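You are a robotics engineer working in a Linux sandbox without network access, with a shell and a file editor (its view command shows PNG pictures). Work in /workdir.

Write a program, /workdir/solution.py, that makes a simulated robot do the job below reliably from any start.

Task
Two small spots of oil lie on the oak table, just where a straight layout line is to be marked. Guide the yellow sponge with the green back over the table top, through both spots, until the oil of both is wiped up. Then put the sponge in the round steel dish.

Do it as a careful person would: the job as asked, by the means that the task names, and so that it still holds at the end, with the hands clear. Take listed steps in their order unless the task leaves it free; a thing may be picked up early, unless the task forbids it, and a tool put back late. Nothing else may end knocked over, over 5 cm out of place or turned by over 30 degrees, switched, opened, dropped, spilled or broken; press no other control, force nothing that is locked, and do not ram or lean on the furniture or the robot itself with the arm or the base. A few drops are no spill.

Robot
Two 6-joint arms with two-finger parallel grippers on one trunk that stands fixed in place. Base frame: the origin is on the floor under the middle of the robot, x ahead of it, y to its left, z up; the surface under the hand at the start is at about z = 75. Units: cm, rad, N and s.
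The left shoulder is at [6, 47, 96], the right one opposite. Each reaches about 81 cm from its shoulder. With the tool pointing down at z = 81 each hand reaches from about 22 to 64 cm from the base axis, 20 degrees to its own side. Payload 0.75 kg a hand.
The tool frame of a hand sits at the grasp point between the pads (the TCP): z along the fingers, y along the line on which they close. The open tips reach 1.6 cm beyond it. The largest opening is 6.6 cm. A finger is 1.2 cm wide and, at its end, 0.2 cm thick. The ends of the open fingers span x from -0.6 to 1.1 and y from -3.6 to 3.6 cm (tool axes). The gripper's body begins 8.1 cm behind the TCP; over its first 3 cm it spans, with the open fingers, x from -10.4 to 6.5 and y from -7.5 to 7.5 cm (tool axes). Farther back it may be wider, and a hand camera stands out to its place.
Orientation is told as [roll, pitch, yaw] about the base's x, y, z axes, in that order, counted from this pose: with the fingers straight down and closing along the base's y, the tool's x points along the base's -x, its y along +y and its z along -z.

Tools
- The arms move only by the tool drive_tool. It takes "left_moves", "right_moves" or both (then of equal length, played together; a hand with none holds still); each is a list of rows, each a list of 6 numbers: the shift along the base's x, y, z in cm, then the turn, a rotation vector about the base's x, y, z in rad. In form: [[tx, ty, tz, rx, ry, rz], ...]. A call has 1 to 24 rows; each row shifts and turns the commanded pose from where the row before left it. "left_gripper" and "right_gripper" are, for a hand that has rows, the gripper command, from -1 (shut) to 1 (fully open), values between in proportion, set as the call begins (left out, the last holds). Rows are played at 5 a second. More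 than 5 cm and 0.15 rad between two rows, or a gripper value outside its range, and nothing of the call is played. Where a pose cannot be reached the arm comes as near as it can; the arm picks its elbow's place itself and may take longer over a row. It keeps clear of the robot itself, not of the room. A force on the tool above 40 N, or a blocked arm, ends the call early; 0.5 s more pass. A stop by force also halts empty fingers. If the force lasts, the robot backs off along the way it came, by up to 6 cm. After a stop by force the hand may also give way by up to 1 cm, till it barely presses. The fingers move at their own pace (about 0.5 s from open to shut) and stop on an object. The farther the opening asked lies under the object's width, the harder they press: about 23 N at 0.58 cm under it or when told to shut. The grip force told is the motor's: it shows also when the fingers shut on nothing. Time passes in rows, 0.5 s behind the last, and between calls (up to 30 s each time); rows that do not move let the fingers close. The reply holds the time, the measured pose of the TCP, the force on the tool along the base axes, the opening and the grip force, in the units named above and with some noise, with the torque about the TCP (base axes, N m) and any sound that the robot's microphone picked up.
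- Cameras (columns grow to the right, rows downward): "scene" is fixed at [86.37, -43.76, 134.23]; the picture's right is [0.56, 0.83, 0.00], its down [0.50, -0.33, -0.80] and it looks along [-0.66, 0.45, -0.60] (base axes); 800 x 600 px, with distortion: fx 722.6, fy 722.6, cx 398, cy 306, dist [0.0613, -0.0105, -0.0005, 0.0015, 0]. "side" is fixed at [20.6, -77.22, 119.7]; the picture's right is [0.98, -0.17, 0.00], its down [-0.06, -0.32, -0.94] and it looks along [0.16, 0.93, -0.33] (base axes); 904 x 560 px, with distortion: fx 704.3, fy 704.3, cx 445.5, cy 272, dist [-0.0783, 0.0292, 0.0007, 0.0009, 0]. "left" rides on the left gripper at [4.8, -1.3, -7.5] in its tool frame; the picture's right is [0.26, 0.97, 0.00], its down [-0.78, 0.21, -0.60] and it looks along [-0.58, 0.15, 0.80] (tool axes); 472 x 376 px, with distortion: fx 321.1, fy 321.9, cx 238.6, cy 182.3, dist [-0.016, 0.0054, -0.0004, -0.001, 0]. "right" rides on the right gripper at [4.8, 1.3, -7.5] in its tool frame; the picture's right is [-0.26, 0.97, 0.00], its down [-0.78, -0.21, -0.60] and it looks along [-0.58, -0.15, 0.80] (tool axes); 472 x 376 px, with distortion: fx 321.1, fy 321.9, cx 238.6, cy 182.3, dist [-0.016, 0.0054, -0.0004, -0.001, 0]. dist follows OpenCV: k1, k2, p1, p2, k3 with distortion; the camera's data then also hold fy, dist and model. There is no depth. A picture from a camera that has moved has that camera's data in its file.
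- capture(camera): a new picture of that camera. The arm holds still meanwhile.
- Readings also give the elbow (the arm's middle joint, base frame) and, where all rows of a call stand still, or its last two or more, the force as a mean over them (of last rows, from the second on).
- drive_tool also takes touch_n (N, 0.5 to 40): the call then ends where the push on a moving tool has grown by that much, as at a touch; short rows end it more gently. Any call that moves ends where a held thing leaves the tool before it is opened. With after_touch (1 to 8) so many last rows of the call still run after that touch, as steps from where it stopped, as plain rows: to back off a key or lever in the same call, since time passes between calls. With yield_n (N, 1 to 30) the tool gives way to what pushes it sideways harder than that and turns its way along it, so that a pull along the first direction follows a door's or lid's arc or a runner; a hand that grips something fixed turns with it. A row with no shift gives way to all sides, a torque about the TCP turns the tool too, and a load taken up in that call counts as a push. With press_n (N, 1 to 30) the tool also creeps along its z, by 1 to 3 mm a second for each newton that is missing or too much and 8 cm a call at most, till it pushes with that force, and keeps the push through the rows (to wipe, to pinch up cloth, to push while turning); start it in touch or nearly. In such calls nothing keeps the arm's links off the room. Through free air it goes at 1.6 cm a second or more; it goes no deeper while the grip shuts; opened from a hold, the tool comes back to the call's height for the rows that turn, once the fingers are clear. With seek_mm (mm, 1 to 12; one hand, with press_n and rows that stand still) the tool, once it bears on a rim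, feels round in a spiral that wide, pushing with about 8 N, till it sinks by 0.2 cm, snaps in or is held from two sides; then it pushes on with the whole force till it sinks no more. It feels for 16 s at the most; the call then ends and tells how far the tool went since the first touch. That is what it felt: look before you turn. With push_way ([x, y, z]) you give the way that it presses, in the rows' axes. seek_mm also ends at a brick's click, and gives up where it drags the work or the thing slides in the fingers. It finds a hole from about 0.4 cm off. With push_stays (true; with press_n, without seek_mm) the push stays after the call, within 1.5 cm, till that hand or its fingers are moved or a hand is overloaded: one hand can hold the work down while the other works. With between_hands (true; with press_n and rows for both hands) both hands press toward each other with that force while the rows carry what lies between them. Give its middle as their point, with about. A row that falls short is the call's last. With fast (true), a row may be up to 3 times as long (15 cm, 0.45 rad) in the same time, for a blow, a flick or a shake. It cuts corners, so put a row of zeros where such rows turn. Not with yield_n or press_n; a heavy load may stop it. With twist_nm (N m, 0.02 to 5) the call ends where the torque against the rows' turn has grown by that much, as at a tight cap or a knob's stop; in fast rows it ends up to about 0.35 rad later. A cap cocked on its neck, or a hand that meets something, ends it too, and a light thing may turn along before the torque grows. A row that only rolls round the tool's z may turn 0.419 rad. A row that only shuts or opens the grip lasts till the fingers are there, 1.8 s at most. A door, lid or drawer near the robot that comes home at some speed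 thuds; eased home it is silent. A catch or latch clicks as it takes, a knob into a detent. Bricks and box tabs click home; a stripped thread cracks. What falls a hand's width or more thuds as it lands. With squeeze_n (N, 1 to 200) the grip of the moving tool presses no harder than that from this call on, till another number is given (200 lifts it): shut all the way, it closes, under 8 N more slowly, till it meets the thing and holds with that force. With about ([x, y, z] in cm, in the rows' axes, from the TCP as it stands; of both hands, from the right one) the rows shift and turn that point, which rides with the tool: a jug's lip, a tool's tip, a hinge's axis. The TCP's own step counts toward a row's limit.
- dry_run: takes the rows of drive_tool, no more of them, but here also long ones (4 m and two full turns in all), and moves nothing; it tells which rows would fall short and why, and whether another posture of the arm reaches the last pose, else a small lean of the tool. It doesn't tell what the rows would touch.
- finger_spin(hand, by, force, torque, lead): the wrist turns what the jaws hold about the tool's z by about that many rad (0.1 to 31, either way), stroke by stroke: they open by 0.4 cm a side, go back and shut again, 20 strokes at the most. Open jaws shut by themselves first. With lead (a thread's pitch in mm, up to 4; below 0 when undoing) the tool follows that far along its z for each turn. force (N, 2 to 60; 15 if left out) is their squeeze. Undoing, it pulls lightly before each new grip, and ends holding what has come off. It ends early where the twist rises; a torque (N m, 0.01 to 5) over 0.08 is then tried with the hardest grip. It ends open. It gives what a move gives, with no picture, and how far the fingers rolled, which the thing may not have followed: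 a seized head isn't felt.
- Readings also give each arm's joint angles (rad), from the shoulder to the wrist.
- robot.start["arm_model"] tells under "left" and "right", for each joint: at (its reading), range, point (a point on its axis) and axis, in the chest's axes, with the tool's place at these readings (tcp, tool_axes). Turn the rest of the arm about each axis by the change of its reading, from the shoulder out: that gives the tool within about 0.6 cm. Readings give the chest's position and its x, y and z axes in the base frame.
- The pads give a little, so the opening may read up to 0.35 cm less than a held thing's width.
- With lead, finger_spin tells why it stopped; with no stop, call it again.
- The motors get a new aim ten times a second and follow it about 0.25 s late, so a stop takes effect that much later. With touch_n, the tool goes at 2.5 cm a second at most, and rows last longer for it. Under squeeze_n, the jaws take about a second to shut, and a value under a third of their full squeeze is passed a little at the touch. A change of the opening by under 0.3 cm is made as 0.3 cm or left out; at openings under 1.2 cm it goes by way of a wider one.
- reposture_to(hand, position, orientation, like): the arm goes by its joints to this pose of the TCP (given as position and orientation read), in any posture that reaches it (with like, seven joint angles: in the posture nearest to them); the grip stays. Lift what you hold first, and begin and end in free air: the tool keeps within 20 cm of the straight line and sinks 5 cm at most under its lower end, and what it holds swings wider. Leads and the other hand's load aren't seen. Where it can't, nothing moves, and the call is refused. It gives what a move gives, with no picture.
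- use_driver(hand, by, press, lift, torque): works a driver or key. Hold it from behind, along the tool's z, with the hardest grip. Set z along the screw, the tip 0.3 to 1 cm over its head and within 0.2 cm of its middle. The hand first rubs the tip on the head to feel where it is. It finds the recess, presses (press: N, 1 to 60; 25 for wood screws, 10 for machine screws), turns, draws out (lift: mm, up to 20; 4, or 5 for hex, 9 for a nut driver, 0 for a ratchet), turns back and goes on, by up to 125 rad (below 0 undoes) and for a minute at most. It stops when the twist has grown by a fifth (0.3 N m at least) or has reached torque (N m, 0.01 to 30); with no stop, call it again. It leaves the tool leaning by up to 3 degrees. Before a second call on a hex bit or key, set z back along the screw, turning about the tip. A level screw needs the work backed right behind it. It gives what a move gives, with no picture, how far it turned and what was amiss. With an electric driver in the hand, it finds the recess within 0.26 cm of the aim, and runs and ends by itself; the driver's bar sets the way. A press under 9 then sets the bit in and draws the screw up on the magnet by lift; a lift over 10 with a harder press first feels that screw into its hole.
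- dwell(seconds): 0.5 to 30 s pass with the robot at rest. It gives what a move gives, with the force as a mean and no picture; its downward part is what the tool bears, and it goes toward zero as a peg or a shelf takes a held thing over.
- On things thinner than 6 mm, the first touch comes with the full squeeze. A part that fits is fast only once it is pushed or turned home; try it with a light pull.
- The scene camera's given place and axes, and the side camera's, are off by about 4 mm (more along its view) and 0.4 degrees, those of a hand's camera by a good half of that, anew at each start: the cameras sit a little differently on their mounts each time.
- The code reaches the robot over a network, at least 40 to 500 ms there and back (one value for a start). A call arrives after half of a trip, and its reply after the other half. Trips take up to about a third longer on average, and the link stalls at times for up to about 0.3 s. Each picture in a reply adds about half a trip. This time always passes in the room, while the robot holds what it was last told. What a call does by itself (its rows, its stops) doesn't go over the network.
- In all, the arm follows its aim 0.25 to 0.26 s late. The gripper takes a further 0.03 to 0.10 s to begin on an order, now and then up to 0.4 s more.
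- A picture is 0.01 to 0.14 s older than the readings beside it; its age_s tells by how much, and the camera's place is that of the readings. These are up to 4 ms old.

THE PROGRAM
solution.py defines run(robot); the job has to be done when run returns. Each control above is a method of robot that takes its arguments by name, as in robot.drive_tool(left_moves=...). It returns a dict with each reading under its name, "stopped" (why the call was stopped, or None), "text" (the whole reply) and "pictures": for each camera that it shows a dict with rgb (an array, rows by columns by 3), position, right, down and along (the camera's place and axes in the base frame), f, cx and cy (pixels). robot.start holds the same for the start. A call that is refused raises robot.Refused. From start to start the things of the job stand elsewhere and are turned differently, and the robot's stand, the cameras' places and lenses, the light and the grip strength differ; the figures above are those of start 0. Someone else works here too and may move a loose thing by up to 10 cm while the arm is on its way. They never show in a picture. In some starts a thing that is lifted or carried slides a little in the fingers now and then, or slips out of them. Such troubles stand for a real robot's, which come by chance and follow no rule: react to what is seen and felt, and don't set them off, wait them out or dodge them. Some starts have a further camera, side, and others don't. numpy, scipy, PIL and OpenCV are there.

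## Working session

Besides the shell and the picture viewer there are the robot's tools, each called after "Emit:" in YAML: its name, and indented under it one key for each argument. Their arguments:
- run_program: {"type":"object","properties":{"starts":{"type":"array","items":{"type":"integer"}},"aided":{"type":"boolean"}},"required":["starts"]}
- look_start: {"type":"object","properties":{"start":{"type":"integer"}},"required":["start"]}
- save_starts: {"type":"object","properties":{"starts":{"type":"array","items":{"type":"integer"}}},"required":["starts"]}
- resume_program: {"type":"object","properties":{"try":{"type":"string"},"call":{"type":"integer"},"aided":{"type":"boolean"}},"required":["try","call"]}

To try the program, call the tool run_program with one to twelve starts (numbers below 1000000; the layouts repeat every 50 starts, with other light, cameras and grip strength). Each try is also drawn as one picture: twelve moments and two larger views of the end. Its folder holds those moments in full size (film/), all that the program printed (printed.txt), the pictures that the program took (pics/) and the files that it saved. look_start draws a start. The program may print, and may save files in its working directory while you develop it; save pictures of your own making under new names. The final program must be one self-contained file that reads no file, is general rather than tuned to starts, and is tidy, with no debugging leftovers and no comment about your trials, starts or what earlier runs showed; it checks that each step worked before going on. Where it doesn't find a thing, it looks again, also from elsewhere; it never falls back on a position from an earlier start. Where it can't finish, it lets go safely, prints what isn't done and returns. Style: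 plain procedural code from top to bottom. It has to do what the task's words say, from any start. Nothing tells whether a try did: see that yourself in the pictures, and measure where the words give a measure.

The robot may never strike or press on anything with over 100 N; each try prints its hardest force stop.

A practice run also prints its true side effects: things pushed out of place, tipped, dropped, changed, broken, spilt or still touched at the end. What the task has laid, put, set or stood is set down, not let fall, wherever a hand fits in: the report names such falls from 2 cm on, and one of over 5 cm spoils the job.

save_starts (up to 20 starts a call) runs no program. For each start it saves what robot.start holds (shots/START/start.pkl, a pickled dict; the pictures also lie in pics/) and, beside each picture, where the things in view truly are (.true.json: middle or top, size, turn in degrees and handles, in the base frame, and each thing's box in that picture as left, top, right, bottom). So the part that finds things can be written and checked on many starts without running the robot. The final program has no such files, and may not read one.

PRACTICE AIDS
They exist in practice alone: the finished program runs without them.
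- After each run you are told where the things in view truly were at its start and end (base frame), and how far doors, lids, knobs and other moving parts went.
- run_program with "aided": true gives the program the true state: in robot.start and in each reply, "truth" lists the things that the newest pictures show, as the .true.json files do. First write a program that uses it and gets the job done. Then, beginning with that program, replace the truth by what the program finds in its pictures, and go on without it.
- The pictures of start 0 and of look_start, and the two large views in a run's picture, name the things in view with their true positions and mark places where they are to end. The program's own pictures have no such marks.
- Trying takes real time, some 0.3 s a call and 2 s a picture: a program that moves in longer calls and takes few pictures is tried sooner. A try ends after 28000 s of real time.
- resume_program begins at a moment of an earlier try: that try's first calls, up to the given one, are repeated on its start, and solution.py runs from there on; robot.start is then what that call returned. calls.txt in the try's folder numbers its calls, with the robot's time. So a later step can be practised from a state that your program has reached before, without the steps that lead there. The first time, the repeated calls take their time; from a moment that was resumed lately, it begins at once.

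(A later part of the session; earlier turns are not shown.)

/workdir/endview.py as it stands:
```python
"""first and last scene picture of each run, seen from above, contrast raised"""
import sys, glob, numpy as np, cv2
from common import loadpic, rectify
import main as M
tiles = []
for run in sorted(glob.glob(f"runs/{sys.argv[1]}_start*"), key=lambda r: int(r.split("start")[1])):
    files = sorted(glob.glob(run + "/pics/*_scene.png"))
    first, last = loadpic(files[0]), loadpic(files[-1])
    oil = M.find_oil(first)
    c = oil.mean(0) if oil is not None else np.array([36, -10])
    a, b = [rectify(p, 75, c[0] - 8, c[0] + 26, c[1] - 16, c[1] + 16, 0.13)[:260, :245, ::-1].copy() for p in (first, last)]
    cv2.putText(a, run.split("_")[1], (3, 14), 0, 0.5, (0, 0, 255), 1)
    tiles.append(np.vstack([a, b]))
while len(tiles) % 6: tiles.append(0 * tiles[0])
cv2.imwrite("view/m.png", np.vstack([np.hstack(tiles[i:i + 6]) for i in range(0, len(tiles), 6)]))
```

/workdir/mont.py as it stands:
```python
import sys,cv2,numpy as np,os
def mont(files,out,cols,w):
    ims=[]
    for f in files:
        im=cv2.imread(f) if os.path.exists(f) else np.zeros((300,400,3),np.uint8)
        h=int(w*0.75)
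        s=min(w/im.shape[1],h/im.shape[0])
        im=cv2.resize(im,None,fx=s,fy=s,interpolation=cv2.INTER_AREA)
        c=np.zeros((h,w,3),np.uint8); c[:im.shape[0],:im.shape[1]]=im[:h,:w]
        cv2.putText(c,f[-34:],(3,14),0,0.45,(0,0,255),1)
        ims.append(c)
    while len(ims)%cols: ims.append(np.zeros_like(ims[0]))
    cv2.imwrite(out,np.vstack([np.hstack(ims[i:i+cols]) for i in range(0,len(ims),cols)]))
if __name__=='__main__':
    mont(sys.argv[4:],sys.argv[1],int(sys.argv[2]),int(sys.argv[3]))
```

View /workdir/view/m.png

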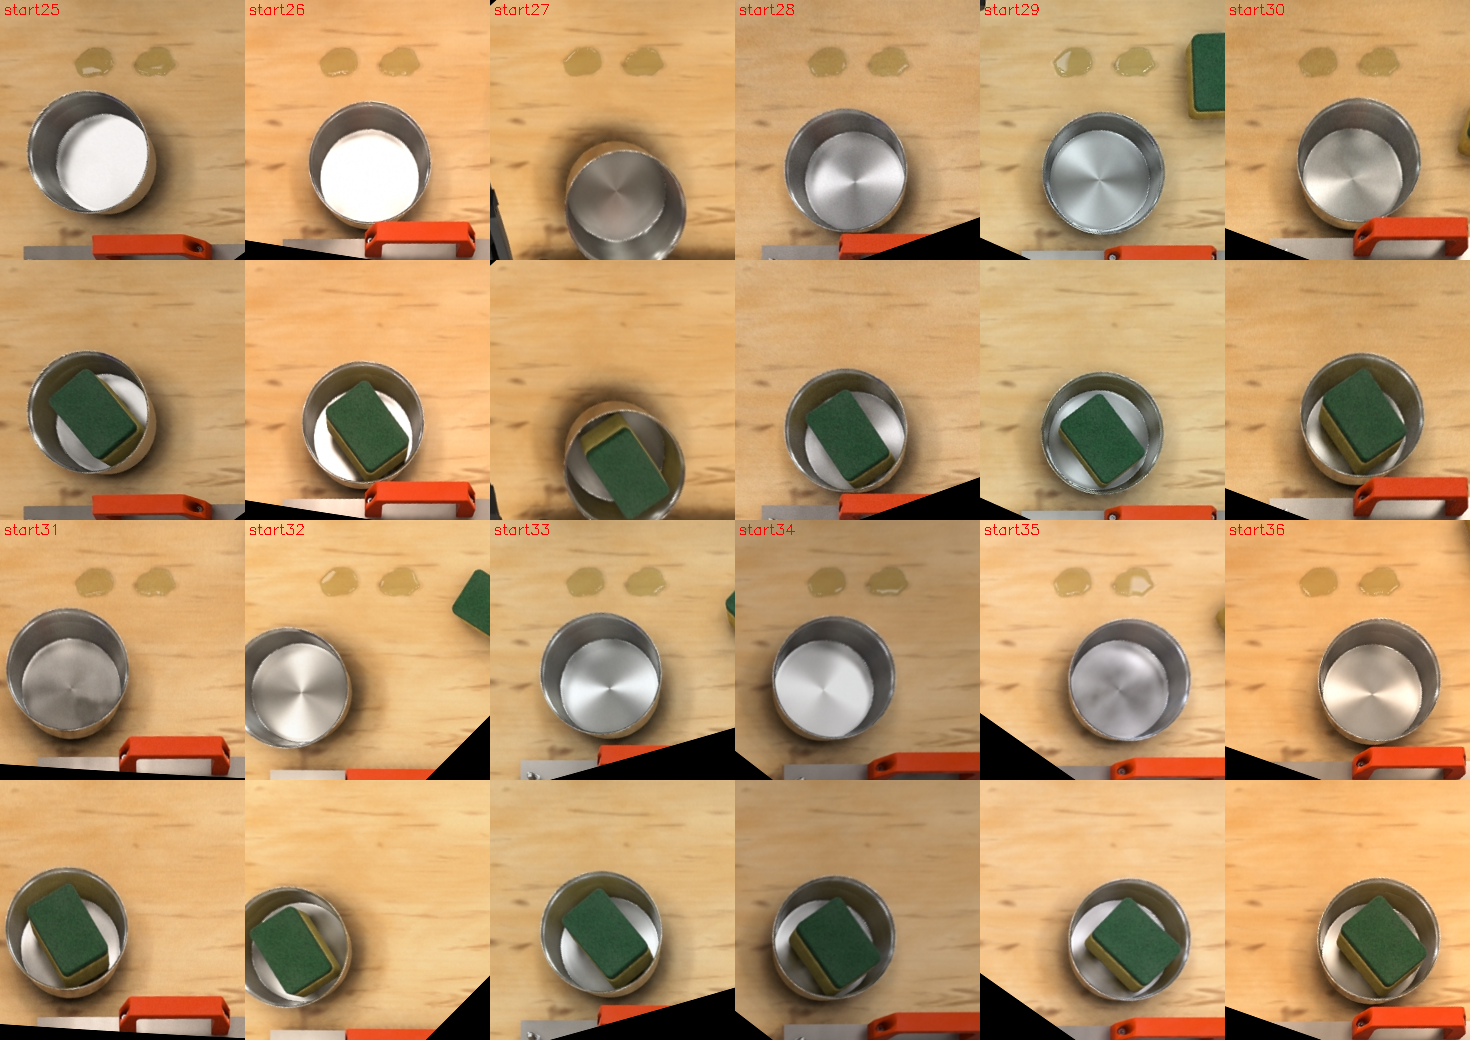

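Emit:
run_program:
  starts: [123437,500038,777039,910000,31401,271802,6003,845004,99905,402056,650107,1209]

```text
start 123437: the program ran to its end; ended at 151 s after 78 calls; force stops 0; side effects: none; picture: runs/029_start123437/film.png
truly, at the start (base frame, cm): sponge middle [32.2, 7.5, 76.6]; parts dish top [52.0, -10.0, 76.4], turned -90.0 degrees; steel parts dish middle [52.0, -10.0, 77.1], turned -90.0 degrees; hex key middle [49.5, 24.0, 75.2], turned -86.0 degrees; green practice cube middle [49.3, 34.7, 76.8], turned -88.0 degrees; blue practice cube middle [49.3, 38.5, 76.8], turned -90.0 degrees; turntable power switch middle [30.2, -65.0, 82.3], turned to 0.0 degrees (shut 0.0, open 60.0); black practice cube middle [53.1, 38.5, 76.8], turned -89.0 degrees; cube tray middle [51.2, 38.5, 75.8], turned -90.0 degrees; red practice cube middle [49.3, 42.3, 76.8], turned -92.0 degrees
truly, at the end (base frame, cm): sponge middle [52.5, -9.6, 78.0]; parts dish top [52.0, -10.0, 76.4], turned -90.0 degrees; turntable power switch middle [30.2, -65.0, 82.3], turned to 0.0 degrees (shut 0.0, open 60.0); red practice cube middle [49.3, 42.3, 76.8], turned -92.0 degrees; blue practice cube middle [49.3, 38.5, 76.8], turned -90.0 degrees; green practice cube middle [49.3, 34.7, 76.8], turned -88.0 degrees; turntable mode switch middle [30.2, -70.5, 82.3], turned to 0.0 degrees (shut 0.0, open 60.0); yellow practice cube middle [53.1, 42.3, 76.8], turned -91.0 degrees; cube tray middle [51.2, 38.5, 75.8], turned -90.0 degrees; black practice cube middle [53.1, 38.5, 76.8], turned -89.0 degrees; thumb screw middle [52.5, 49.8, 76.4], turned -90.0 degrees; thumb screw middle [52.5, 53.4, 76.4], turned -90.0 degrees; thumb screw middle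 [52.5, 57.0, 76.4], turned -90.0 degrees; turntable speed switch middle [30.2, -76.0, 82.3], turned to 0.0 degrees (shut 0.0, open 60.0); hex key middle [49.5, 24.0, 75.2], turned -86.0 degrees; turntable disc middle [44.5, -76.0, 82.2], turned to 0.0 degrees (shut 0.0, open 360.0)
truly, parts that move: turntable power switch turns from 0 (shut) to 60 (open) degrees: 0 at the start, 0 to 0 on the way, 0 at the end; turntable mode switch turns from 0 (shut) to 60 (open) degrees: 0 at the start, 0 to 0 on the way, 0 at the end; turntable speed switch turns from 0 (shut) to 60 (open) degrees: 0 at the start, 0 to 0 on the way, 0 at the end; turntable disc turns from 0 (shut) to 360 (open) degrees: 0 at the start, 0 to 0 on the way, 0 at the end; yellow box stop release knob turns from 0 (shut) to 40 (open) degrees: -0 at the start, -0 to -0 on the way, -0 at the end; yellow box stop button slides from 0 (shut) to 5 (open) mm: -0 at the start, -0 to -0 on the way, -0 at the end
Done.
sponge [32.5  8.2 78.2] right y0.4 t0.40 s56 grasp [-1.1  1.1] o0.93 o0.93 oil0 o0.93 o0.93 oil0 film0.024 o0.93 o0.93 oil0 film0.005 o0.95 slide5.2 LETGO True | sponge [52.9 -9.1 79.6]

start 500038: the program ran to its end; ended at 161 s after 104 calls; force stops 0; side effects: none; picture: runs/029_start500038/film.png
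truly, at the start (base frame, cm): sponge middle [33.4, 17.5, 76.6]; parts dish top [44.6, -11.8, 76.4], turned -92.0 degrees; hex key middle [44.5, 24.0, 75.2], turned -86.0 degrees; steel parts dish middle [44.6, -11.8, 77.1], turned -92.0 degrees; green practice cube middle [44.3, 34.7, 76.8], turned -88.0 degrees; blue practice cube middle [44.3, 38.5, 76.8], turned -90.0 degrees; black practice cube middle [48.1, 38.5, 76.8], turned -89.0 degrees; cube tray middle [46.2, 38.5, 75.8], turned -90.0 degrees; red practice cube middle [44.3, 42.3, 76.8], turned -92.0 degrees; yellow practice cube middle [48.1, 42.3, 76.8], turned -91.0 degrees; yellow box stop release knob middle [63.5, 39.7, 87.4], turned to -0.0 degrees (shut 0.0, open 40.0); yellow box stop button middle [63.5, 39.7, 86.2], slid to -0.0 (shut 0.0, open 0.5); yellow stop box middle [63.5, 40.4, 82.3], turned -90.0 degrees; thumb screw middle [47.5, 49.8, 76.4], turned -90.0 degrees
truly, at the end (base frame, cm): sponge middle [45.0, -12.0, 78.0]; parts dish top [44.6, -12.0, 76.4], turned -94.0 degrees; turntable power switch middle [25.2, -65.0, 82.3], turned to 0.0 degrees (shut 0.0, open 60.0); red practice cube middle [44.3, 42.3, 76.8], turned -92.0 degrees; blue practice cube middle [44.3, 38.5, 76.8], turned -90.0 degrees; green practice cube middle [44.3, 34.7, 76.8], turned -88.0 degrees; yellow practice cube middle [48.1, 42.3, 76.8], turned -91.0 degrees; black practice cube middle [48.1, 38.5, 76.8], turned -89.0 degrees; cube tray middle [46.2, 38.5, 75.8], turned -90.0 degrees; thumb screw middle [47.5, 49.8, 76.4], turned -90.0 degrees; thumb screw middle [47.5, 53.4, 76.4], turned -90.0 degrees; turntable mode switch middle [25.2, -70.5, 82.3], turned to 0.0 degrees (shut 0.0, open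 60.0); thumb screw middle [47.5, 57.0, 76.4], turned -90.0 degrees; yellow box stop release knob middle [63.5, 39.7, 87.4], turned to -0.0 degrees (shut 0.0, open 40.0); hex key middle [44.5, 24.0, 75.2], turned -86.0 degrees; yellow box stop button middle [63.5, 39.7, 86.2], slid to -0.0 (shut 0.0, open 0.5)
truly, parts that move: yellow box stop release knob turns from 0 (shut) to 40 (open) degrees: -0 at the start, -0 to -0 on the way, -0 at the end; yellow box stop button slides from 0 (shut) to 5 (open) mm: -0 at the start, -0 to -0 on the way, -0 at the end; turntable disc turns from 0 (shut) to 360 (open) degrees: 0 at the start, 0 to 0 on the way, 0 at the end; turntable power switch turns from 0 (shut) to 60 (open) degrees: 0 at the start, 0 to 0 on the way, 0 at the end; turntable mode switch turns from 0 (shut) to 60 (open) degrees: 0 at the start, 0 to 0 on the way, 0 at the end
Done.
sponge [33.4 17.1 78.2] left y-0.6 t0.00 s41 grasp [0.1 0.2] o0.93 slide6.5 LETGO True | sponge [31.   5.1 78.2] right y2.1 t0.40 s54 grasp [-0.1  0.5] o0.89 o0.90 oil0 o0.90 o0.90 oil0 film0.011 o0.91 slide5.2 LETGO True | sponge [ 45.2 -12.7  79.6]

start 777039: the program ran to its end; ended at 111 s after 68 calls; force stops 0; side effects: none; picture: runs/029_start777039/film.png
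truly, at the start (base frame, cm): sponge middle [38.8, 7.3, 76.6]; parts dish top [56.3, -19.3, 76.4], turned -97.0 degrees; steel parts dish middle [56.3, -19.3, 77.1], turned -97.0 degrees; hex key middle [54.5, 24.0, 75.2], turned -86.0 degrees; green practice cube middle [54.3, 34.7, 76.8], turned -88.0 degrees; turntable power switch middle [35.2, -65.0, 82.3], turned to 0.0 degrees (shut 0.0, open 60.0)
truly, at the end (base frame, cm): sponge middle [57.1, -18.9, 78.0]; parts dish top [56.3, -19.3, 76.4], turned -98.0 degrees; turntable power switch middle [35.2, -65.0, 82.3], turned to 0.0 degrees (shut 0.0, open 60.0); turntable mode switch middle [35.2, -70.5, 82.3], turned to 0.0 degrees (shut 0.0, open 60.0); red practice cube middle [54.3, 42.3, 76.8], turned -92.0 degrees; blue practice cube middle [54.3, 38.5, 76.8], turned -90.0 degrees; green practice cube middle [54.3, 34.7, 76.8], turned -88.0 degrees; turntable speed switch middle [35.2, -76.0, 82.3], turned to 0.0 degrees (shut 0.0, open 60.0); cube tray middle [56.2, 38.5, 75.8], turned -90.0 degrees; yellow practice cube middle [58.1, 42.3, 76.8], turned -91.0 degrees; black practice cube middle [58.1, 38.5, 76.8], turned -89.0 degrees; thumb screw middle [57.5, 49.8, 76.4], turned -90.0 degrees; hex key middle [54.5, 24.0, 75.2], turned -86.0 degrees; turntable disc middle [49.5, -76.0, 82.2], turned to 0.0 degrees (shut 0.0, open 360.0); turntable reset button middle [35.2, -81.5, 81.7], slid to -0.0 (shut 0.0, open 0.3); steel parts dish middle [56.3, -19.3, 77.1], turned -98.0 degrees
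truly, parts that move: turntable power switch turns from 0 (shut) to 60 (open) degrees: 0 at the start, 0 to 0 on the way, 0 at the end; turntable mode switch turns from 0 (shut) to 60 (open) degrees: 0 at the start, 0 to 0 on the way, 0 at the end; turntable speed switch turns from 0 (shut) to 60 (open) degrees: 0 at the start, 0 to 0 on the way, 0 at the end; turntable disc turns from 0 (shut) to 360 (open) degrees: 0 at the start, 0 to 0 on the way, 0 at the end; turntable reset button slides from 0 (shut) to 3 (open) mm: -0 at the start, -0 to -0 on the way, -0 at the end; mouse wheel turns from 0 (shut) to 360 (open) degrees: -0 at the start, -0 to -0 on the way, -0 at the end
Done.
sponge [38.   5.9 78.2] right y0.5 t0.40 s55 grasp [0.8 1.6] o0.88 o0.86 oil0 o0.86 o0.86 oil0 film0.013 o0.86 slide5.7 LETGO True | sponge [ 56.5 -20.1  79.6]

start 910000: the program ran to its end; ended at 164 s after 105 calls; force stops 0; side effects: none; picture: runs/029_start910000/film.png
truly, at the start (base frame, cm): sponge middle [37.9, 10.3, 76.6]; parts dish top [52.0, -10.0, 76.4], turned -90.0 degrees; hex key middle [49.5, 24.0, 75.2], turned -86.0 degrees; steel parts dish middle [52.0, -10.0, 77.1], turned -90.0 degrees; green practice cube middle [49.3, 34.7, 76.8], turned -88.0 degrees; blue practice cube middle [49.3, 38.5, 76.8], turned -90.0 degrees; cube tray middle [51.2, 38.5, 75.8], turned -90.0 degrees; black practice cube middle [53.1, 38.5, 76.8], turned -89.0 degrees; red practice cube middle [49.3, 42.3, 76.8], turned -92.0 degrees; yellow practice cube middle [53.1, 42.3, 76.8], turned -91.0 degrees
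truly, at the end (base frame, cm): sponge middle [52.0, -9.3, 78.0]; parts dish top [51.9, -10.0, 76.4], turned -89.0 degrees; turntable power switch middle [30.2, -65.0, 82.3], turned to 0.0 degrees (shut 0.0, open 60.0); red practice cube middle [49.3, 42.3, 76.8], turned -92.0 degrees; blue practice cube middle [49.3, 38.5, 76.8], turned -90.0 degrees; green practice cube middle [49.3, 34.7, 76.8], turned -88.0 degrees; turntable mode switch middle [30.2, -70.5, 82.3], turned to 0.0 degrees (shut 0.0, open 60.0); yellow practice cube middle [53.1, 42.3, 76.8], turned -91.0 degrees; cube tray middle [51.2, 38.5, 75.8], turned -90.0 degrees; black practice cube middle [53.1, 38.5, 76.8], turned -89.0 degrees; thumb screw middle [52.5, 49.8, 76.4], turned -90.0 degrees; thumb screw middle [52.5, 53.4, 76.4], turned -90.0 degrees; thumb screw middle [52.5, 57.0, 76.4], turned -90.0 degrees; hex key middle [49.5, 24.0, 75.2], turned -86.0 degrees; yellow box stop release knob middle [68.5, 39.7, 87.4], turned to -0.0 degrees (shut 0.0, open 40.0); turntable disc middle [44.5, -76.0, 82.2], turned to 0.0 degrees (shut 0.0, open 360.0)
truly, parts that move: yellow box stop release knob turns from 0 (shut) to 40 (open) degrees: -0 at the start, -0 to -0 on the way, -0 at the end; yellow box stop button slides from 0 (shut) to 5 (open) mm: -0 at the start, -0 to -0 on the way, -0 at the end; turntable power switch turns from 0 (shut) to 60 (open) degrees: 0 at the start, 0 to 0 on the way, 0 at the end; turntable mode switch turns from 0 (shut) to 60 (open) degrees: 0 at the start, 0 to 0 on the way, 0 at the end; turntable disc turns from 0 (shut) to 360 (open) degrees: 0 at the start, 0 to 0 on the way, 0 at the end
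Done.
sponge [37.8 10.4 78.2] left y-1.1 t0.00 s49 STOP(26s stopped in row 3 (left hand): the held t w3.6) grasp [ 0.1 -0.6] o0.93 slide6.4 LETGO True | sponge [31.1  3.7 78.2] right y2.1 t0.40 s53 STOP(74s stopped in row 4 (right hand): the held  w3.7) grasp [-0.3  0.5] o0.90 o0.90 oil0 o0.90 o0.90 oil0 film0.019 o0.91 slide5.6 LETGO True | sponge [52.  -9.1 79.6]

start 31401: the program ran to its end; ended at 155 s after 102 calls; force stops 0; side effects: none; picture: runs/029_start31401/film.png
truly, at the start (base frame, cm): sponge middle [38.5, 13.2, 76.6]; parts dish top [50.7, -11.2, 76.4], turned 98.0 degrees; steel parts dish middle [50.7, -11.2, 77.1], turned 98.0 degrees; hex key middle [49.5, 24.0, 75.2], turned -86.0 degrees; green practice cube middle [49.3, 34.7, 76.8], turned -88.0 degrees; blue practice cube middle [49.3, 38.5, 76.8], turned -90.0 degrees; black practice cube middle [53.1, 38.5, 76.8], turned -89.0 degrees; cube tray middle [51.2, 38.5, 75.8], turned -90.0 degrees; red practice cube middle [49.3, 42.3, 76.8], turned -92.0 degrees; yellow practice cube middle [53.1, 42.3, 76.8], turned -91.0 degrees
truly, at the end (base frame, cm): sponge middle [51.1, -10.5, 78.0]; parts dish top [50.7, -11.2, 76.4], turned 98.0 degrees; turntable power switch middle [30.2, -65.0, 82.3], turned to 0.0 degrees (shut 0.0, open 60.0); red practice cube middle [49.3, 42.3, 76.8], turned -92.0 degrees; blue practice cube middle [49.3, 38.5, 76.8], turned -90.0 degrees; green practice cube middle [49.3, 34.7, 76.8], turned -88.0 degrees; yellow practice cube middle [53.1, 42.3, 76.8], turned -91.0 degrees; cube tray middle [51.2, 38.5, 75.8], turned -90.0 degrees; black practice cube middle [53.1, 38.5, 76.8], turned -89.0 degrees; thumb screw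 middle [52.5, 49.8, 76.4], turned -90.0 degrees; thumb screw middle [52.5, 53.4, 76.4], turned -90.0 degrees; thumb screw middle [52.5, 57.0, 76.4], turned -90.0 degrees; hex key middle [49.5, 24.0, 75.2], turned -86.0 degrees; turntable disc middle [44.5, -76.0, 82.2], turned to 0.0 degrees (shut 0.0, open 360.0)
truly, parts that move: yellow box stop release knob turns from 0 (shut) to 40 (open) degrees: -0 at the start, -0 to -0 on the way, -0 at the end; turntable power switch turns from 0 (shut) to 60 (open) degrees: 0 at the start, 0 to 0 on the way, 0 at the end; yellow box stop button slides from 0 (shut) to 5 (open) mm: -0 at the start, -0 to -0 on the way, -0 at the end; turntable disc turns from 0 (shut) to 360 (open) degrees: 0 at the start, 0 to 0 on the way, 0 at the end
Done.
sponge [39.5 12.3 78.2] left y-1.3 t0.00 s48 grasp [-0.9  1. ] o0.94 slide6.4 LETGO True | sponge [30.6  3.1 78.2] right y2.1 t0.40 s52 grasp [-0.7  0.5] o0.87 o0.88 oil0 o0.88 o0.88 oil0 film0.015 o0.89 slide5.3 LETGO True | sponge [ 51.7 -11.2  79.6]

start 271802: the program ran to its end; ended at 177 s after 104 calls; force stops 0; side effects: none; picture: runs/029_start271802/film.png
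truly, at the start (base frame, cm): sponge middle [40.7, 22.3, 76.6]; parts dish top [56.2, -3.6, 76.4], turned -1.0 degrees; steel parts dish middle [56.2, -3.6, 77.1], turned -1.0 degrees; hex key middle [54.5, 29.0, 75.2], turned -86.0 degrees; green practice cube middle [54.3, 39.7, 76.8], turned -88.0 degrees
truly, at the end (base frame, cm): sponge middle [56.3, -3.1, 78.0]; parts dish top [55.8, -3.8, 76.4], turned 0.0 degrees; turntable power switch middle [35.2, -60.0, 82.3], turned to 0.0 degrees (shut 0.0, open 60.0); turntable mode switch middle [35.2, -65.5, 82.3], turned to 0.0 degrees (shut 0.0, open 60.0); turntable speed switch middle [35.2, -71.0, 82.3], turned to 0.0 degrees (shut 0.0, open 60.0); blue practice cube middle [54.3, 43.5, 76.8], turned -90.0 degrees; red practice cube middle [54.3, 47.3, 76.8], turned -92.0 degrees; green practice cube middle [54.3, 39.7, 76.8], turned -88.0 degrees; cube tray middle [56.2, 43.5, 75.8], turned -90.0 degrees; black practice cube middle [58.1, 43.5, 76.8], turned -89.0 degrees; yellow practice cube middle [58.1, 47.3, 76.8], turned -91.0 degrees; turntable reset button middle [35.2, -76.5, 81.7], slid to -0.0 (shut 0.0, open 0.3); hex key middle [54.5, 29.0, 75.2], turned -86.0 degrees; turntable disc middle [49.5, -71.0, 82.2], turned to 0.0 degrees (shut 0.0, open 360.0); thumb screw middle [57.5, 54.8, 76.4], turned -90.0 degrees; thumb screw middle [57.5, 58.4, 76.4], turned -90.0 degrees
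truly, parts that move: turntable power switch turns from 0 (shut) to 60 (open) degrees: 0 at the start, 0 to 0 on the way, 0 at the end; turntable mode switch turns from 0 (shut) to 60 (open) degrees: 0 at the start, 0 to 0 on the way, 0 at the end; turntable speed switch turns from 0 (shut) to 60 (open) degrees: 0 at the start, 0 to 0 on the way, 0 at the end; turntable disc turns from 0 (shut) to 360 (open) degrees: 0 at the start, 0 to 0 on the way, 0 at the end; turntable reset button slides from 0 (shut) to 3 (open) mm: -0 at the start, -0 to -0 on the way, -0 at the end; turntable start button slides from 0 (shut) to 3 (open) mm: -0 at the start, -0 to -0 on the way, -0 at the end
Done.
sponge [41.2 22.3 78.2] left y-1.1 t0.00 s43 grasp [-0.6  0.2] o0.94 slide6.5 LETGO True | sponge [32.5  6.5 78.2] right y2.0 t0.40 s55 grasp [-0.8  0.5] o0.89 o0.91 oil0 o0.91 o0.91 oil0 film0.012 o0.91 slide5.7 LETGO True | sponge [57.  -3.  79.6]

start 6003: the program ran to its end; ended at 180 s after 104 calls; force stops 0; side effects: none; picture: runs/029_start6003/film.png
truly, at the start (base frame, cm): sponge middle [46.0, 11.7, 76.6]; parts dish top [52.0, -10.0, 76.4], turned -90.0 degrees; steel parts dish middle [52.0, -10.0, 77.1], turned -90.0 degrees; hex key middle [49.5, 24.0, 75.2], turned -86.0 degrees; green practice cube middle [49.3, 34.7, 76.8], turned -88.0 degrees; blue practice cube middle [49.3, 38.5, 76.8], turned -90.0 degrees; black practice cube middle [53.1, 38.5, 76.8], turned -89.0 degrees; cube tray middle [51.2, 38.5, 75.8], turned -90.0 degrees; red practice cube middle [49.3, 42.3, 76.8], turned -92.0 degrees
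truly, at the end (base frame, cm): sponge middle [52.4, -9.8, 78.0]; parts dish top [52.0, -10.1, 76.4], turned -91.0 degrees; turntable power switch middle [30.2, -65.0, 82.3], turned to 0.0 degrees (shut 0.0, open 60.0); red practice cube middle [49.3, 42.3, 76.8], turned -92.0 degrees; blue practice cube middle [49.3, 38.5, 76.8], turned -90.0 degrees; green practice cube middle [49.3, 34.7, 76.8], turned -88.0 degrees; turntable mode switch middle [30.2, -70.5, 82.3], turned to 0.0 degrees (shut 0.0, open 60.0); yellow practice cube middle [53.1, 42.3, 76.8], turned -91.0 degrees; cube tray middle [51.2, 38.5, 75.8], turned -90.0 degrees; black practice cube middle [53.1, 38.5, 76.8], turned -89.0 degrees; thumb screw middle [52.5, 49.8, 76.4], turned -90.0 degrees; thumb screw middle [52.5, 53.4, 76.4], turned -90.0 degrees; thumb screw middle [52.5, 57.0, 76.4], turned -90.0 degrees; turntable speed switch middle [30.2, -76.0, 82.3], turned to 0.0 degrees (shut 0.0, open 60.0); hex key middle [49.5, 24.0, 75.2], turned -86.0 degrees; turntable disc middle [44.5, -76.0, 82.2], turned to 0.0 degrees (shut 0.0, open 360.0)
truly, parts that move: yellow box stop release knob turns from 0 (shut) to 40 (open) degrees: -0 at the start, -0 to -0 on the way, -0 at the end; turntable power switch turns from 0 (shut) to 60 (open) degrees: 0 at the start, 0 to 0 on the way, 0 at the end; turntable mode switch turns from 0 (shut) to 60 (open) degrees: 0 at the start, 0 to 0 on the way, 0 at the end; turntable speed switch turns from 0 (shut) to 60 (open) degrees: 0 at the start, 0 to 0 on the way, 0 at the end; turntable disc turns from 0 (shut) to 360 (open) degrees: 0 at the start, 0 to 0 on the way, 0 at the end; turntable reset button slides from 0 (shut) to 3 (open) mm: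 -0 at the start, -0 to -0 on the way, -0 at the end; mouse wheel turns from 0 (shut) to 360 (open) degrees: -0 at the start, -0 to -0 on the way, -0 at the end; laptop enter key slides from 0 (shut) to 1 (open) mm: -0 at the start, -0 to -0 on the way, -0 at the end
Done.
sponge [46.2 11.5 78.2] left y-1.1 t0.00 s54 grasp [-0.2  0.1] o0.93 slide6.4 LETGO True | sponge [30.1  3.5 78.2] right y2.1 t0.40 s52 grasp [-0.4  0.6] o0.87 o0.88 oil0 o0.89 o0.89 oil0 film0.008 o0.89 slide5.3 LETGO True | sponge [52.9 -9.8 79.6]

start 845004: the program ran to its end; ended at 138 s after 79 calls; force stops 0; side effects: none; picture: runs/029_start845004/film.png
truly, at the start (base frame, cm): sponge middle [36.7, 1.9, 76.6]; parts dish top [46.3, -16.9, 76.4], turned -178.0 degrees; hex key middle [44.5, 19.0, 75.2], turned -86.0 degrees; steel parts dish middle [46.3, -16.9, 77.1], turned -178.0 degrees; green practice cube middle [44.3, 29.7, 76.8], turned -88.0 degrees; blue practice cube middle [44.3, 33.5, 76.8], turned -90.0 degrees; black practice cube middle [48.1, 33.5, 76.8], turned -89.0 degrees; cube tray middle [46.2, 33.5, 75.8], turned -90.0 degrees; red practice cube middle [44.3, 37.3, 76.8], turned -92.0 degrees; yellow practice cube middle [48.1, 37.3, 76.8], turned -91.0 degrees; turntable power switch middle [25.2, -70.0, 82.3], turned to 0.0 degrees (shut 0.0, open 60.0)
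truly, at the end (base frame, cm): sponge middle [46.9, -16.8, 78.0]; parts dish top [46.2, -17.0, 76.4], turned -176.0 degrees; red practice cube middle [44.3, 37.3, 76.8], turned -92.0 degrees; blue practice cube middle [44.3, 33.5, 76.8], turned -90.0 degrees; thumb screw middle [47.5, 44.8, 76.4], turned -90.0 degrees; thumb screw middle [47.5, 48.4, 76.4], turned -90.0 degrees; yellow practice cube middle [48.1, 37.3, 76.8], turned -91.0 degrees; turntable power switch middle [25.2, -70.0, 82.3], turned to 0.0 degrees (shut 0.0, open 60.0); thumb screw middle [47.5, 52.0, 76.4], turned -90.0 degrees; green practice cube middle [44.3, 29.7, 76.8], turned -88.0 degrees; black practice cube middle [48.1, 33.5, 76.8], turned -89.0 degrees; cube tray middle [46.2, 33.5, 75.8], turned -90.0 degrees; yellow box stop release knob middle [63.5, 34.7, 87.4], turned to -0.0 degrees (shut 0.0, open 40.0); yellow box stop button middle [63.5, 34.7, 86.2], slid to -0.0 (shut 0.0, open 0.5); hex key middle [44.5, 19.0, 75.2], turned -86.0 degrees; yellow stop box middle [63.5, 35.4, 82.3], turned -90.0 degrees
truly, parts that move: turntable power switch turns from 0 (shut) to 60 (open) degrees: 0 at the start, 0 to 0 on the way, 0 at the end; yellow box stop release knob turns from 0 (shut) to 40 (open) degrees: -0 at the start, -0 to -0 on the way, -0 at the end; yellow box stop button slides from 0 (shut) to 5 (open) mm: -0 at the start, -0 to -0 on the way, -0 at the end
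Done.
sponge [37.   1.5 78.2] right y-0.3 t0.40 s56 grasp [ 0.4 -0.6] o0.91 o0.91 oil0 o0.91 o0.90 oil0 film0.026 o0.90 o0.88 oil0 film0.009 o0.90 slide5.3 LETGO True | sponge [ 47.1 -17.   79.6]

start 99905: the program ran to its end; ended at 189 s after 103 calls; force stops 0; side effects: none; picture: runs/029_start99905/film.png
truly, at the start (base frame, cm): sponge middle [43.9, 21.3, 76.6]; parts dish top [57.0, -5.0, 76.4], turned -90.0 degrees; steel parts dish middle [57.0, -5.0, 77.1], turned -90.0 degrees
truly, at the end (base frame, cm): sponge middle [57.0, -4.7, 78.0]; parts dish top [56.9, -5.1, 76.4], turned -91.0 degrees; turntable power switch middle [35.2, -60.0, 82.3], turned to 0.0 degrees (shut 0.0, open 60.0); turntable mode switch middle [35.2, -65.5, 82.3], turned to 0.0 degrees (shut 0.0, open 60.0); turntable speed switch middle [35.2, -71.0, 82.3], turned to 0.0 degrees (shut 0.0, open 60.0); blue practice cube middle [54.3, 43.5, 76.8], turned -90.0 degrees; red practice cube middle [54.3, 47.3, 76.8], turned -92.0 degrees; green practice cube middle [54.3, 39.7, 76.8], turned -88.0 degrees; cube tray middle [56.2, 43.5, 75.8], turned -90.0 degrees; black practice cube middle [58.1, 43.5, 76.8], turned -89.0 degrees; yellow practice cube middle [58.1, 47.3, 76.8], turned -91.0 degrees; turntable disc middle [49.5, -71.0, 82.2], turned to 0.0 degrees (shut 0.0, open 360.0); hex key middle [54.5, 29.0, 75.2], turned -86.0 degrees; turntable start button middle [35.2, -82.0, 81.7], slid to -0.0 (shut 0.0, open 0.3)
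truly, parts that move: turntable power switch turns from 0 (shut) to 60 (open) degrees: 0 at the start, 0 to 0 on the way, 0 at the end; turntable mode switch turns from 0 (shut) to 60 (open) degrees: 0 at the start, 0 to 0 on the way, 0 at the end; turntable speed switch turns from 0 (shut) to 60 (open) degrees: 0 at the start, 0 to 0 on the way, 0 at the end; turntable disc turns from 0 (shut) to 360 (open) degrees: 0 at the start, 0 to 0 on the way, 0 at the end; turntable start button slides from 0 (shut) to 3 (open) mm: -0 at the start, -0 to -0 on the way, -0 at the end; yellow box stop release knob turns from 0 (shut) to 40 (open) degrees: -0 at the start, -0 to -0 on the way, -0 at the end
Done.
sponge [44.  20.3 78.2] left y-1.2 t0.00 s46 grasp [-0.1  0.7] o0.94 slide6.3 LETGO True | sponge [32.9  5.1 78.2] right y2.1 t0.40 s55 grasp [0.2 0.5] o0.88 o0.87 oil0 o0.87 o0.88 oil0 film0.010 o0.88 slide5.3 LETGO True | sponge [57.1 -5.7 79.6]

start 402056: the program ran to its end; ended at 187 s after 117 calls; force stops 0; side effects: none; picture: runs/029_start402056/film.png
truly, at the start (base frame, cm): sponge middle [47.0, 3.1, 76.6]; parts dish top [56.8, -13.4, 76.4], turned 89.0 degrees; hex key middle [54.5, 19.0, 75.2], turned -86.0 degrees; green practice cube middle [54.3, 29.7, 76.8], turned -88.0 degrees; steel parts dish middle [56.8, -13.4, 77.1], turned 89.0 degrees; blue practice cube middle [54.3, 33.5, 76.8], turned -90.0 degrees; cube tray middle [56.2, 33.5, 75.8], turned -90.0 degrees; black practice cube middle [58.1, 33.5, 76.8], turned -89.0 degrees; red practice cube middle [54.3, 37.3, 76.8], turned -92.0 degrees; yellow practice cube middle [58.1, 37.3, 76.8], turned -91.0 degrees
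truly, at the end (base frame, cm): sponge middle [56.9, -12.9, 78.0]; parts dish top [56.7, -13.4, 76.4], turned 91.0 degrees; red practice cube middle [54.3, 37.3, 76.8], turned -92.0 degrees; blue practice cube middle [54.3, 33.5, 76.8], turned -90.0 degrees; green practice cube middle [54.3, 29.7, 76.8], turned -88.0 degrees; thumb screw middle [57.5, 44.8, 76.4], turned -90.0 degrees; yellow practice cube middle [58.1, 37.3, 76.8], turned -91.0 degrees; thumb screw middle [57.5, 48.4, 76.4], turned -90.0 degrees; cube tray middle [56.2, 33.5, 75.8], turned -90.0 degrees; thumb screw middle [57.5, 52.0, 76.4], turned -90.0 degrees; black practice cube middle [58.1, 33.5, 76.8], turned -89.0 degrees; hex key middle [54.5, 19.0, 75.2], turned -86.0 degrees
truly, parts that move: yellow box stop release knob turns from 0 (shut) to 40 (open) degrees: -0 at the start, -0 to -0 on the way, -0 at the end; yellow box stop button slides from 0 (shut) to 5 (open) mm: -0 at the start, -0 to -0 on the way, -0 at the end
Done.
sponge [46.8  2.9 78.2] left y-1.0 t0.35 s53 STOP(26s stopped in row 1 (left hand): the held t w3.5) grasp [0.4 0.1] o0.88 slide6.8 LETGO True | sponge [33.1 -2.  78.2] right y2.1 t0.40 s49 STOP(80s stopped in row 2 (right hand): the held  w3.6) grasp [ 0.1 -0.7] o0.89 o0.87 oil0 o0.87 o0.87 oil0 film0.023 o0.87 o0.87 oil0 film0.007 o0.87 slide5.3 LETGO True | sponge [ 56.5 -13.   79.6]

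start 650107: the program ran to its end; ended at 175 s after 117 calls; force stops 0; side effects: none; picture: runs/029_start650107/film.png
truly, at the start (base frame, cm): sponge middle [45.0, 3.8, 76.6]; parts dish top [51.5, -23.3, 76.4], turned 92.0 degrees; hex key middle [49.5, 19.0, 75.2], turned -86.0 degrees; steel parts dish middle [51.5, -23.3, 77.1], turned 92.0 degrees; green practice cube middle [49.3, 29.7, 76.8], turned -88.0 degrees; blue practice cube middle [49.3, 33.5, 76.8], turned -90.0 degrees; cube tray middle [51.2, 33.5, 75.8], turned -90.0 degrees; black practice cube middle [53.1, 33.5, 76.8], turned -89.0 degrees; red practice cube middle [49.3, 37.3, 76.8], turned -92.0 degrees; yellow practice cube middle [53.1, 37.3, 76.8], turned -91.0 degrees; turntable power switch middle [30.2, -70.0, 82.3], turned to 0.0 degrees (shut 0.0, open 60.0); yellow box stop release knob middle [68.5, 34.7, 87.4], turned to -0.0 degrees (shut 0.0, open 40.0)
truly, at the end (base frame, cm): sponge middle [51.5, -22.4, 78.0]; parts dish top [51.3, -23.2, 76.4], turned 94.0 degrees; red practice cube middle [49.3, 37.3, 76.8], turned -92.0 degrees; turntable power switch middle [30.2, -70.0, 82.3], turned to 0.0 degrees (shut 0.0, open 60.0); blue practice cube middle [49.3, 33.5, 76.8], turned -90.0 degrees; thumb screw middle [52.5, 44.8, 76.4], turned -90.0 degrees; thumb screw middle [52.5, 48.4, 76.4], turned -90.0 degrees; yellow practice cube middle [53.1, 37.3, 76.8], turned -91.0 degrees; green practice cube middle [49.3, 29.7, 76.8], turned -88.0 degrees; thumb screw middle [52.5, 52.0, 76.4], turned -90.0 degrees; cube tray middle [51.2, 33.5, 75.8], turned -90.0 degrees; black practice cube middle [53.1, 33.5, 76.8], turned -89.0 degrees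; turntable mode switch middle [30.2, -75.5, 82.3], turned to 0.0 degrees (shut 0.0, open 60.0); steel parts dish middle [51.3, -23.2, 77.1], turned 94.0 degrees; hex key middle [49.5, 19.0, 75.2], turned -86.0 degrees; turntable speed switch middle [30.2, -81.0, 82.3], turned to 0.0 degrees (shut 0.0, open 60.0)
truly, parts that move: turntable power switch turns from 0 (shut) to 60 (open) degrees: 0 at the start, 0 to 0 on the way, 0 at the end; yellow box stop release knob turns from 0 (shut) to 40 (open) degrees: -0 at the start, -0 to -0 on the way, -0 at the end; turntable disc turns from 0 (shut) to 360 (open) degrees: 0 at the start, 0 to 0 on the way, 0 at the end; turntable mode switch turns from 0 (shut) to 60 (open) degrees: 0 at the start, 0 to 0 on the way, 0 at the end; turntable speed switch turns from 0 (shut) to 60 (open) degrees: 0 at the start, 0 to 0 on the way, 0 at the end; yellow box stop button slides from 0 (shut) to 5 (open) mm: -0 at the start, -0 to -0 on the way, -0 at the end; mouse wheel turns from 0 (shut) to 360 (open) degrees: -0 at the start, -0 to -0 on the way, -0 at the end
Done.
sponge [46.2  3.2 78.2] left y-1.1 t0.35 s53 grasp [-1.5  0.2] o0.91 slide6.7 LETGO True | sponge [30.7 -2.3 78.2] right y2.0 t0.40 s47 STOP(73s stopped in row 2 (right hand): the held  w3.8) grasp [-1.1  0.4] o0.90 o0.90 oil44 o0.90 o0.90 oil0 film0.036 o0.90 o0.90 oil0 film0.006 o0.91 slide5.7 LETGO True | sponge [ 52.6 -22.7  79.6]

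start 1209: the program ran to its end; ended at 160 s after 104 calls; force stops 0; side effects: none; picture: runs/029_start1209/film.png
truly, at the start (base frame, cm): sponge middle [35.8, 7.3, 76.6]; parts dish top [52.0, -10.0, 76.4], turned -90.0 degrees; steel parts dish middle [52.0, -10.0, 77.1], turned -90.0 degrees; hex key middle [49.5, 24.0, 75.2], turned -86.0 degrees
truly, at the end (base frame, cm): sponge middle [52.1, -9.3, 78.0]; parts dish top [51.9, -10.0, 76.4], turned -89.0 degrees; turntable power switch middle [30.2, -65.0, 82.3], turned to 0.0 degrees (shut 0.0, open 60.0); red practice cube middle [49.3, 42.3, 76.8], turned -92.0 degrees; blue practice cube middle [49.3, 38.5, 76.8], turned -90.0 degrees; green practice cube middle [49.3, 34.7, 76.8], turned -88.0 degrees; yellow practice cube middle [53.1, 42.3, 76.8], turned -91.0 degrees; cube tray middle [51.2, 38.5, 75.8], turned -90.0 degrees; black practice cube middle [53.1, 38.5, 76.8], turned -89.0 degrees; thumb screw middle [52.5, 49.8, 76.4], turned -90.0 degrees; thumb screw middle [52.5, 53.4, 76.4], turned -90.0 degrees; thumb screw middle [52.5, 57.0, 76.4], turned -90.0 degrees; hex key middle [49.5, 24.0, 75.2], turned -86.0 degrees; turntable disc middle [44.5, -76.0, 82.2], turned to 0.0 degrees (shut 0.0, open 360.0); yellow box stop release knob middle [68.5, 39.7, 87.4], turned to -0.0 degrees (shut 0.0, open 40.0); yellow box stop button middle [68.5, 39.7, 86.2], slid to -0.0 (shut 0.0, open 0.5)
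truly, parts that move: yellow box stop release knob turns from 0 (shut) to 40 (open) degrees: -0 at the start, -0 to -0 on the way, -0 at the end; yellow box stop button slides from 0 (shut) to 5 (open) mm: -0 at the start, -0 to -0 on the way, -0 at the end; turntable power switch turns from 0 (shut) to 60 (open) degrees: 0 at the start, 0 to 0 on the way, 0 at the end; turntable disc turns from 0 (shut) to 360 (open) degrees: 0 at the start, 0 to 0 on the way, 0 at the end
Done.
sponge [36.3  7.1 78.2] left y-0.5 t0.00 s50 grasp [-0.6  0. ] o0.95 slide6.5 LETGO True | sponge [30.6  4.7 78.2] right y2.1 t0.40 s53 grasp [-0.3 -0.2] o0.90 o0.91 oil0 o0.91 o0.91 oil0 film0.013 o0.91 slide5.4 LETGO True | sponge [52.5 -9.3 79.6]
```

```bash
cd /workdir && python3 endview.py 029
```

```text
(no output)
```

View /workdir/view/m.png

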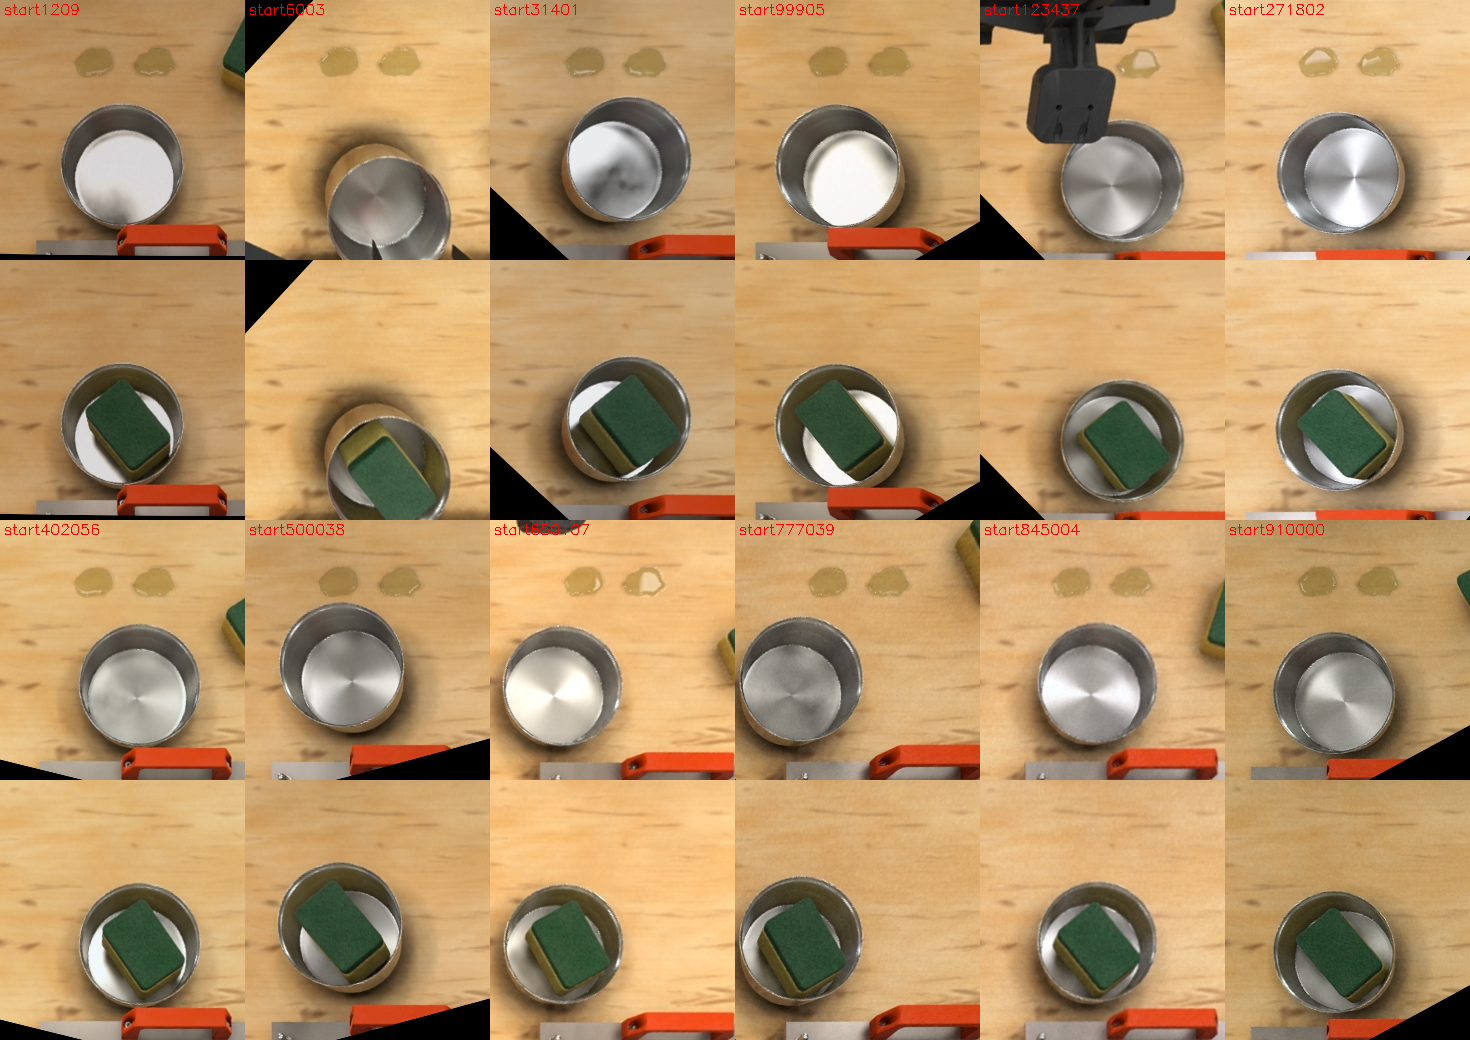

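```bash
cd /workdir && ls runs/028_start27/pics/*_right.png | tr '\n' ' '; f=$(ls runs/028_start27/pics/*_right.png | tail -11 | head -8); python3 mont.py view/m.png 4 360 $f; cat exp4.py | head -60
```

```text
runs/028_start27/pics/000_right.png runs/028_start27/pics/053_right.png runs/028_start27/pics/055_right.png runs/028_start27/pics/057_right.png runs/028_start27/pics/060_right.png runs/028_start27/pics/062_right.png runs/028_start27/pics/065_right.png runs/028_start27/pics/067_right.png runs/028_start27/pics/071_right.png runs/028_start27/pics/086_right.png runs/028_start27/pics/089_right.png runs/028_start27/pics/099_right.png runs/028_start27/pics/104_right.png runs/028_start27/pics/109_right.png runs/028_start27/pics/115_right.png runs/028_start27/pics/117_right.png 

np.set_printoptions(precision=1, suppress=True, linewidth=200)
notes = []
_sight, _shake = sight_sponge, shake


def sight_sponge(hand, guess):
    q, m = _sight(hand, guess)
    t = fingertips(hand, q)
    notes.append("[%.1f %.1f %.1f/%.1f%s]" % (t[:, 0].mean(), t[:, 1].mean(), t[0, 2], t[1, 2], "" if m < GOOD_FIT else " m%.1f" % m))
    return q, m


def shake(hand, row):
    notes.append("SHAKE")
    _shake(hand, row)


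def true_places():
    r = state["robot"].capture(camera="scene")
    t = {t["name"]: t for t in r["truth"]}
    s = t.get("sponge"); d = t.get("steel parts dish")
    d = d or t.get("parts dish")
    return (np.r_[s["centre"][:2], s["top_z"]] if s else np.zeros(3)), (np.array(d.get("centre", d.get("top"))[:2]) if d else np.zeros(2))


_drive = drive


def drive(hand, poses, speed=2.5, grip=None):
    r = _drive(hand, poses, speed, grip)
    if grip == GRIP:
        notes.append("SQ%.0f" % state["reading"][hand + "_gripper_force"])
    return r


def run(robot):
    begin(robot)
    for hand in SIDE:
        withdraw(hand)
    state["oil"] = find_oil(robot.start["pictures"]["scene"])
    for k in range(CYCLES):
        pic = picture("scene")
        state["dish"] = find_dish(pic) if find_dish(pic) is not None else state["dish"]
        q = find_sponge(pic)
        if q is None:
            return
        places, room = free_places(pic, q)
        hand, yaw, tilt = plan_grasp(q)
        if q[2] > 79:
            hand, tilt = "right", 0.4
            yaw = bearing(hand, q[:2]) + wrap(q[3] - bearing(hand, q[:2]), np.pi)
        notes.clear()
        ok = grasp(hand, q, yaw, tilt, pic)
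        print(hand[0], "g%d" % len(notes), *(notes if not ok else []), end=" ")
        notes.clear()
        if ok and hand == "left":
            hand_over(places, room)
        elif ok:
```

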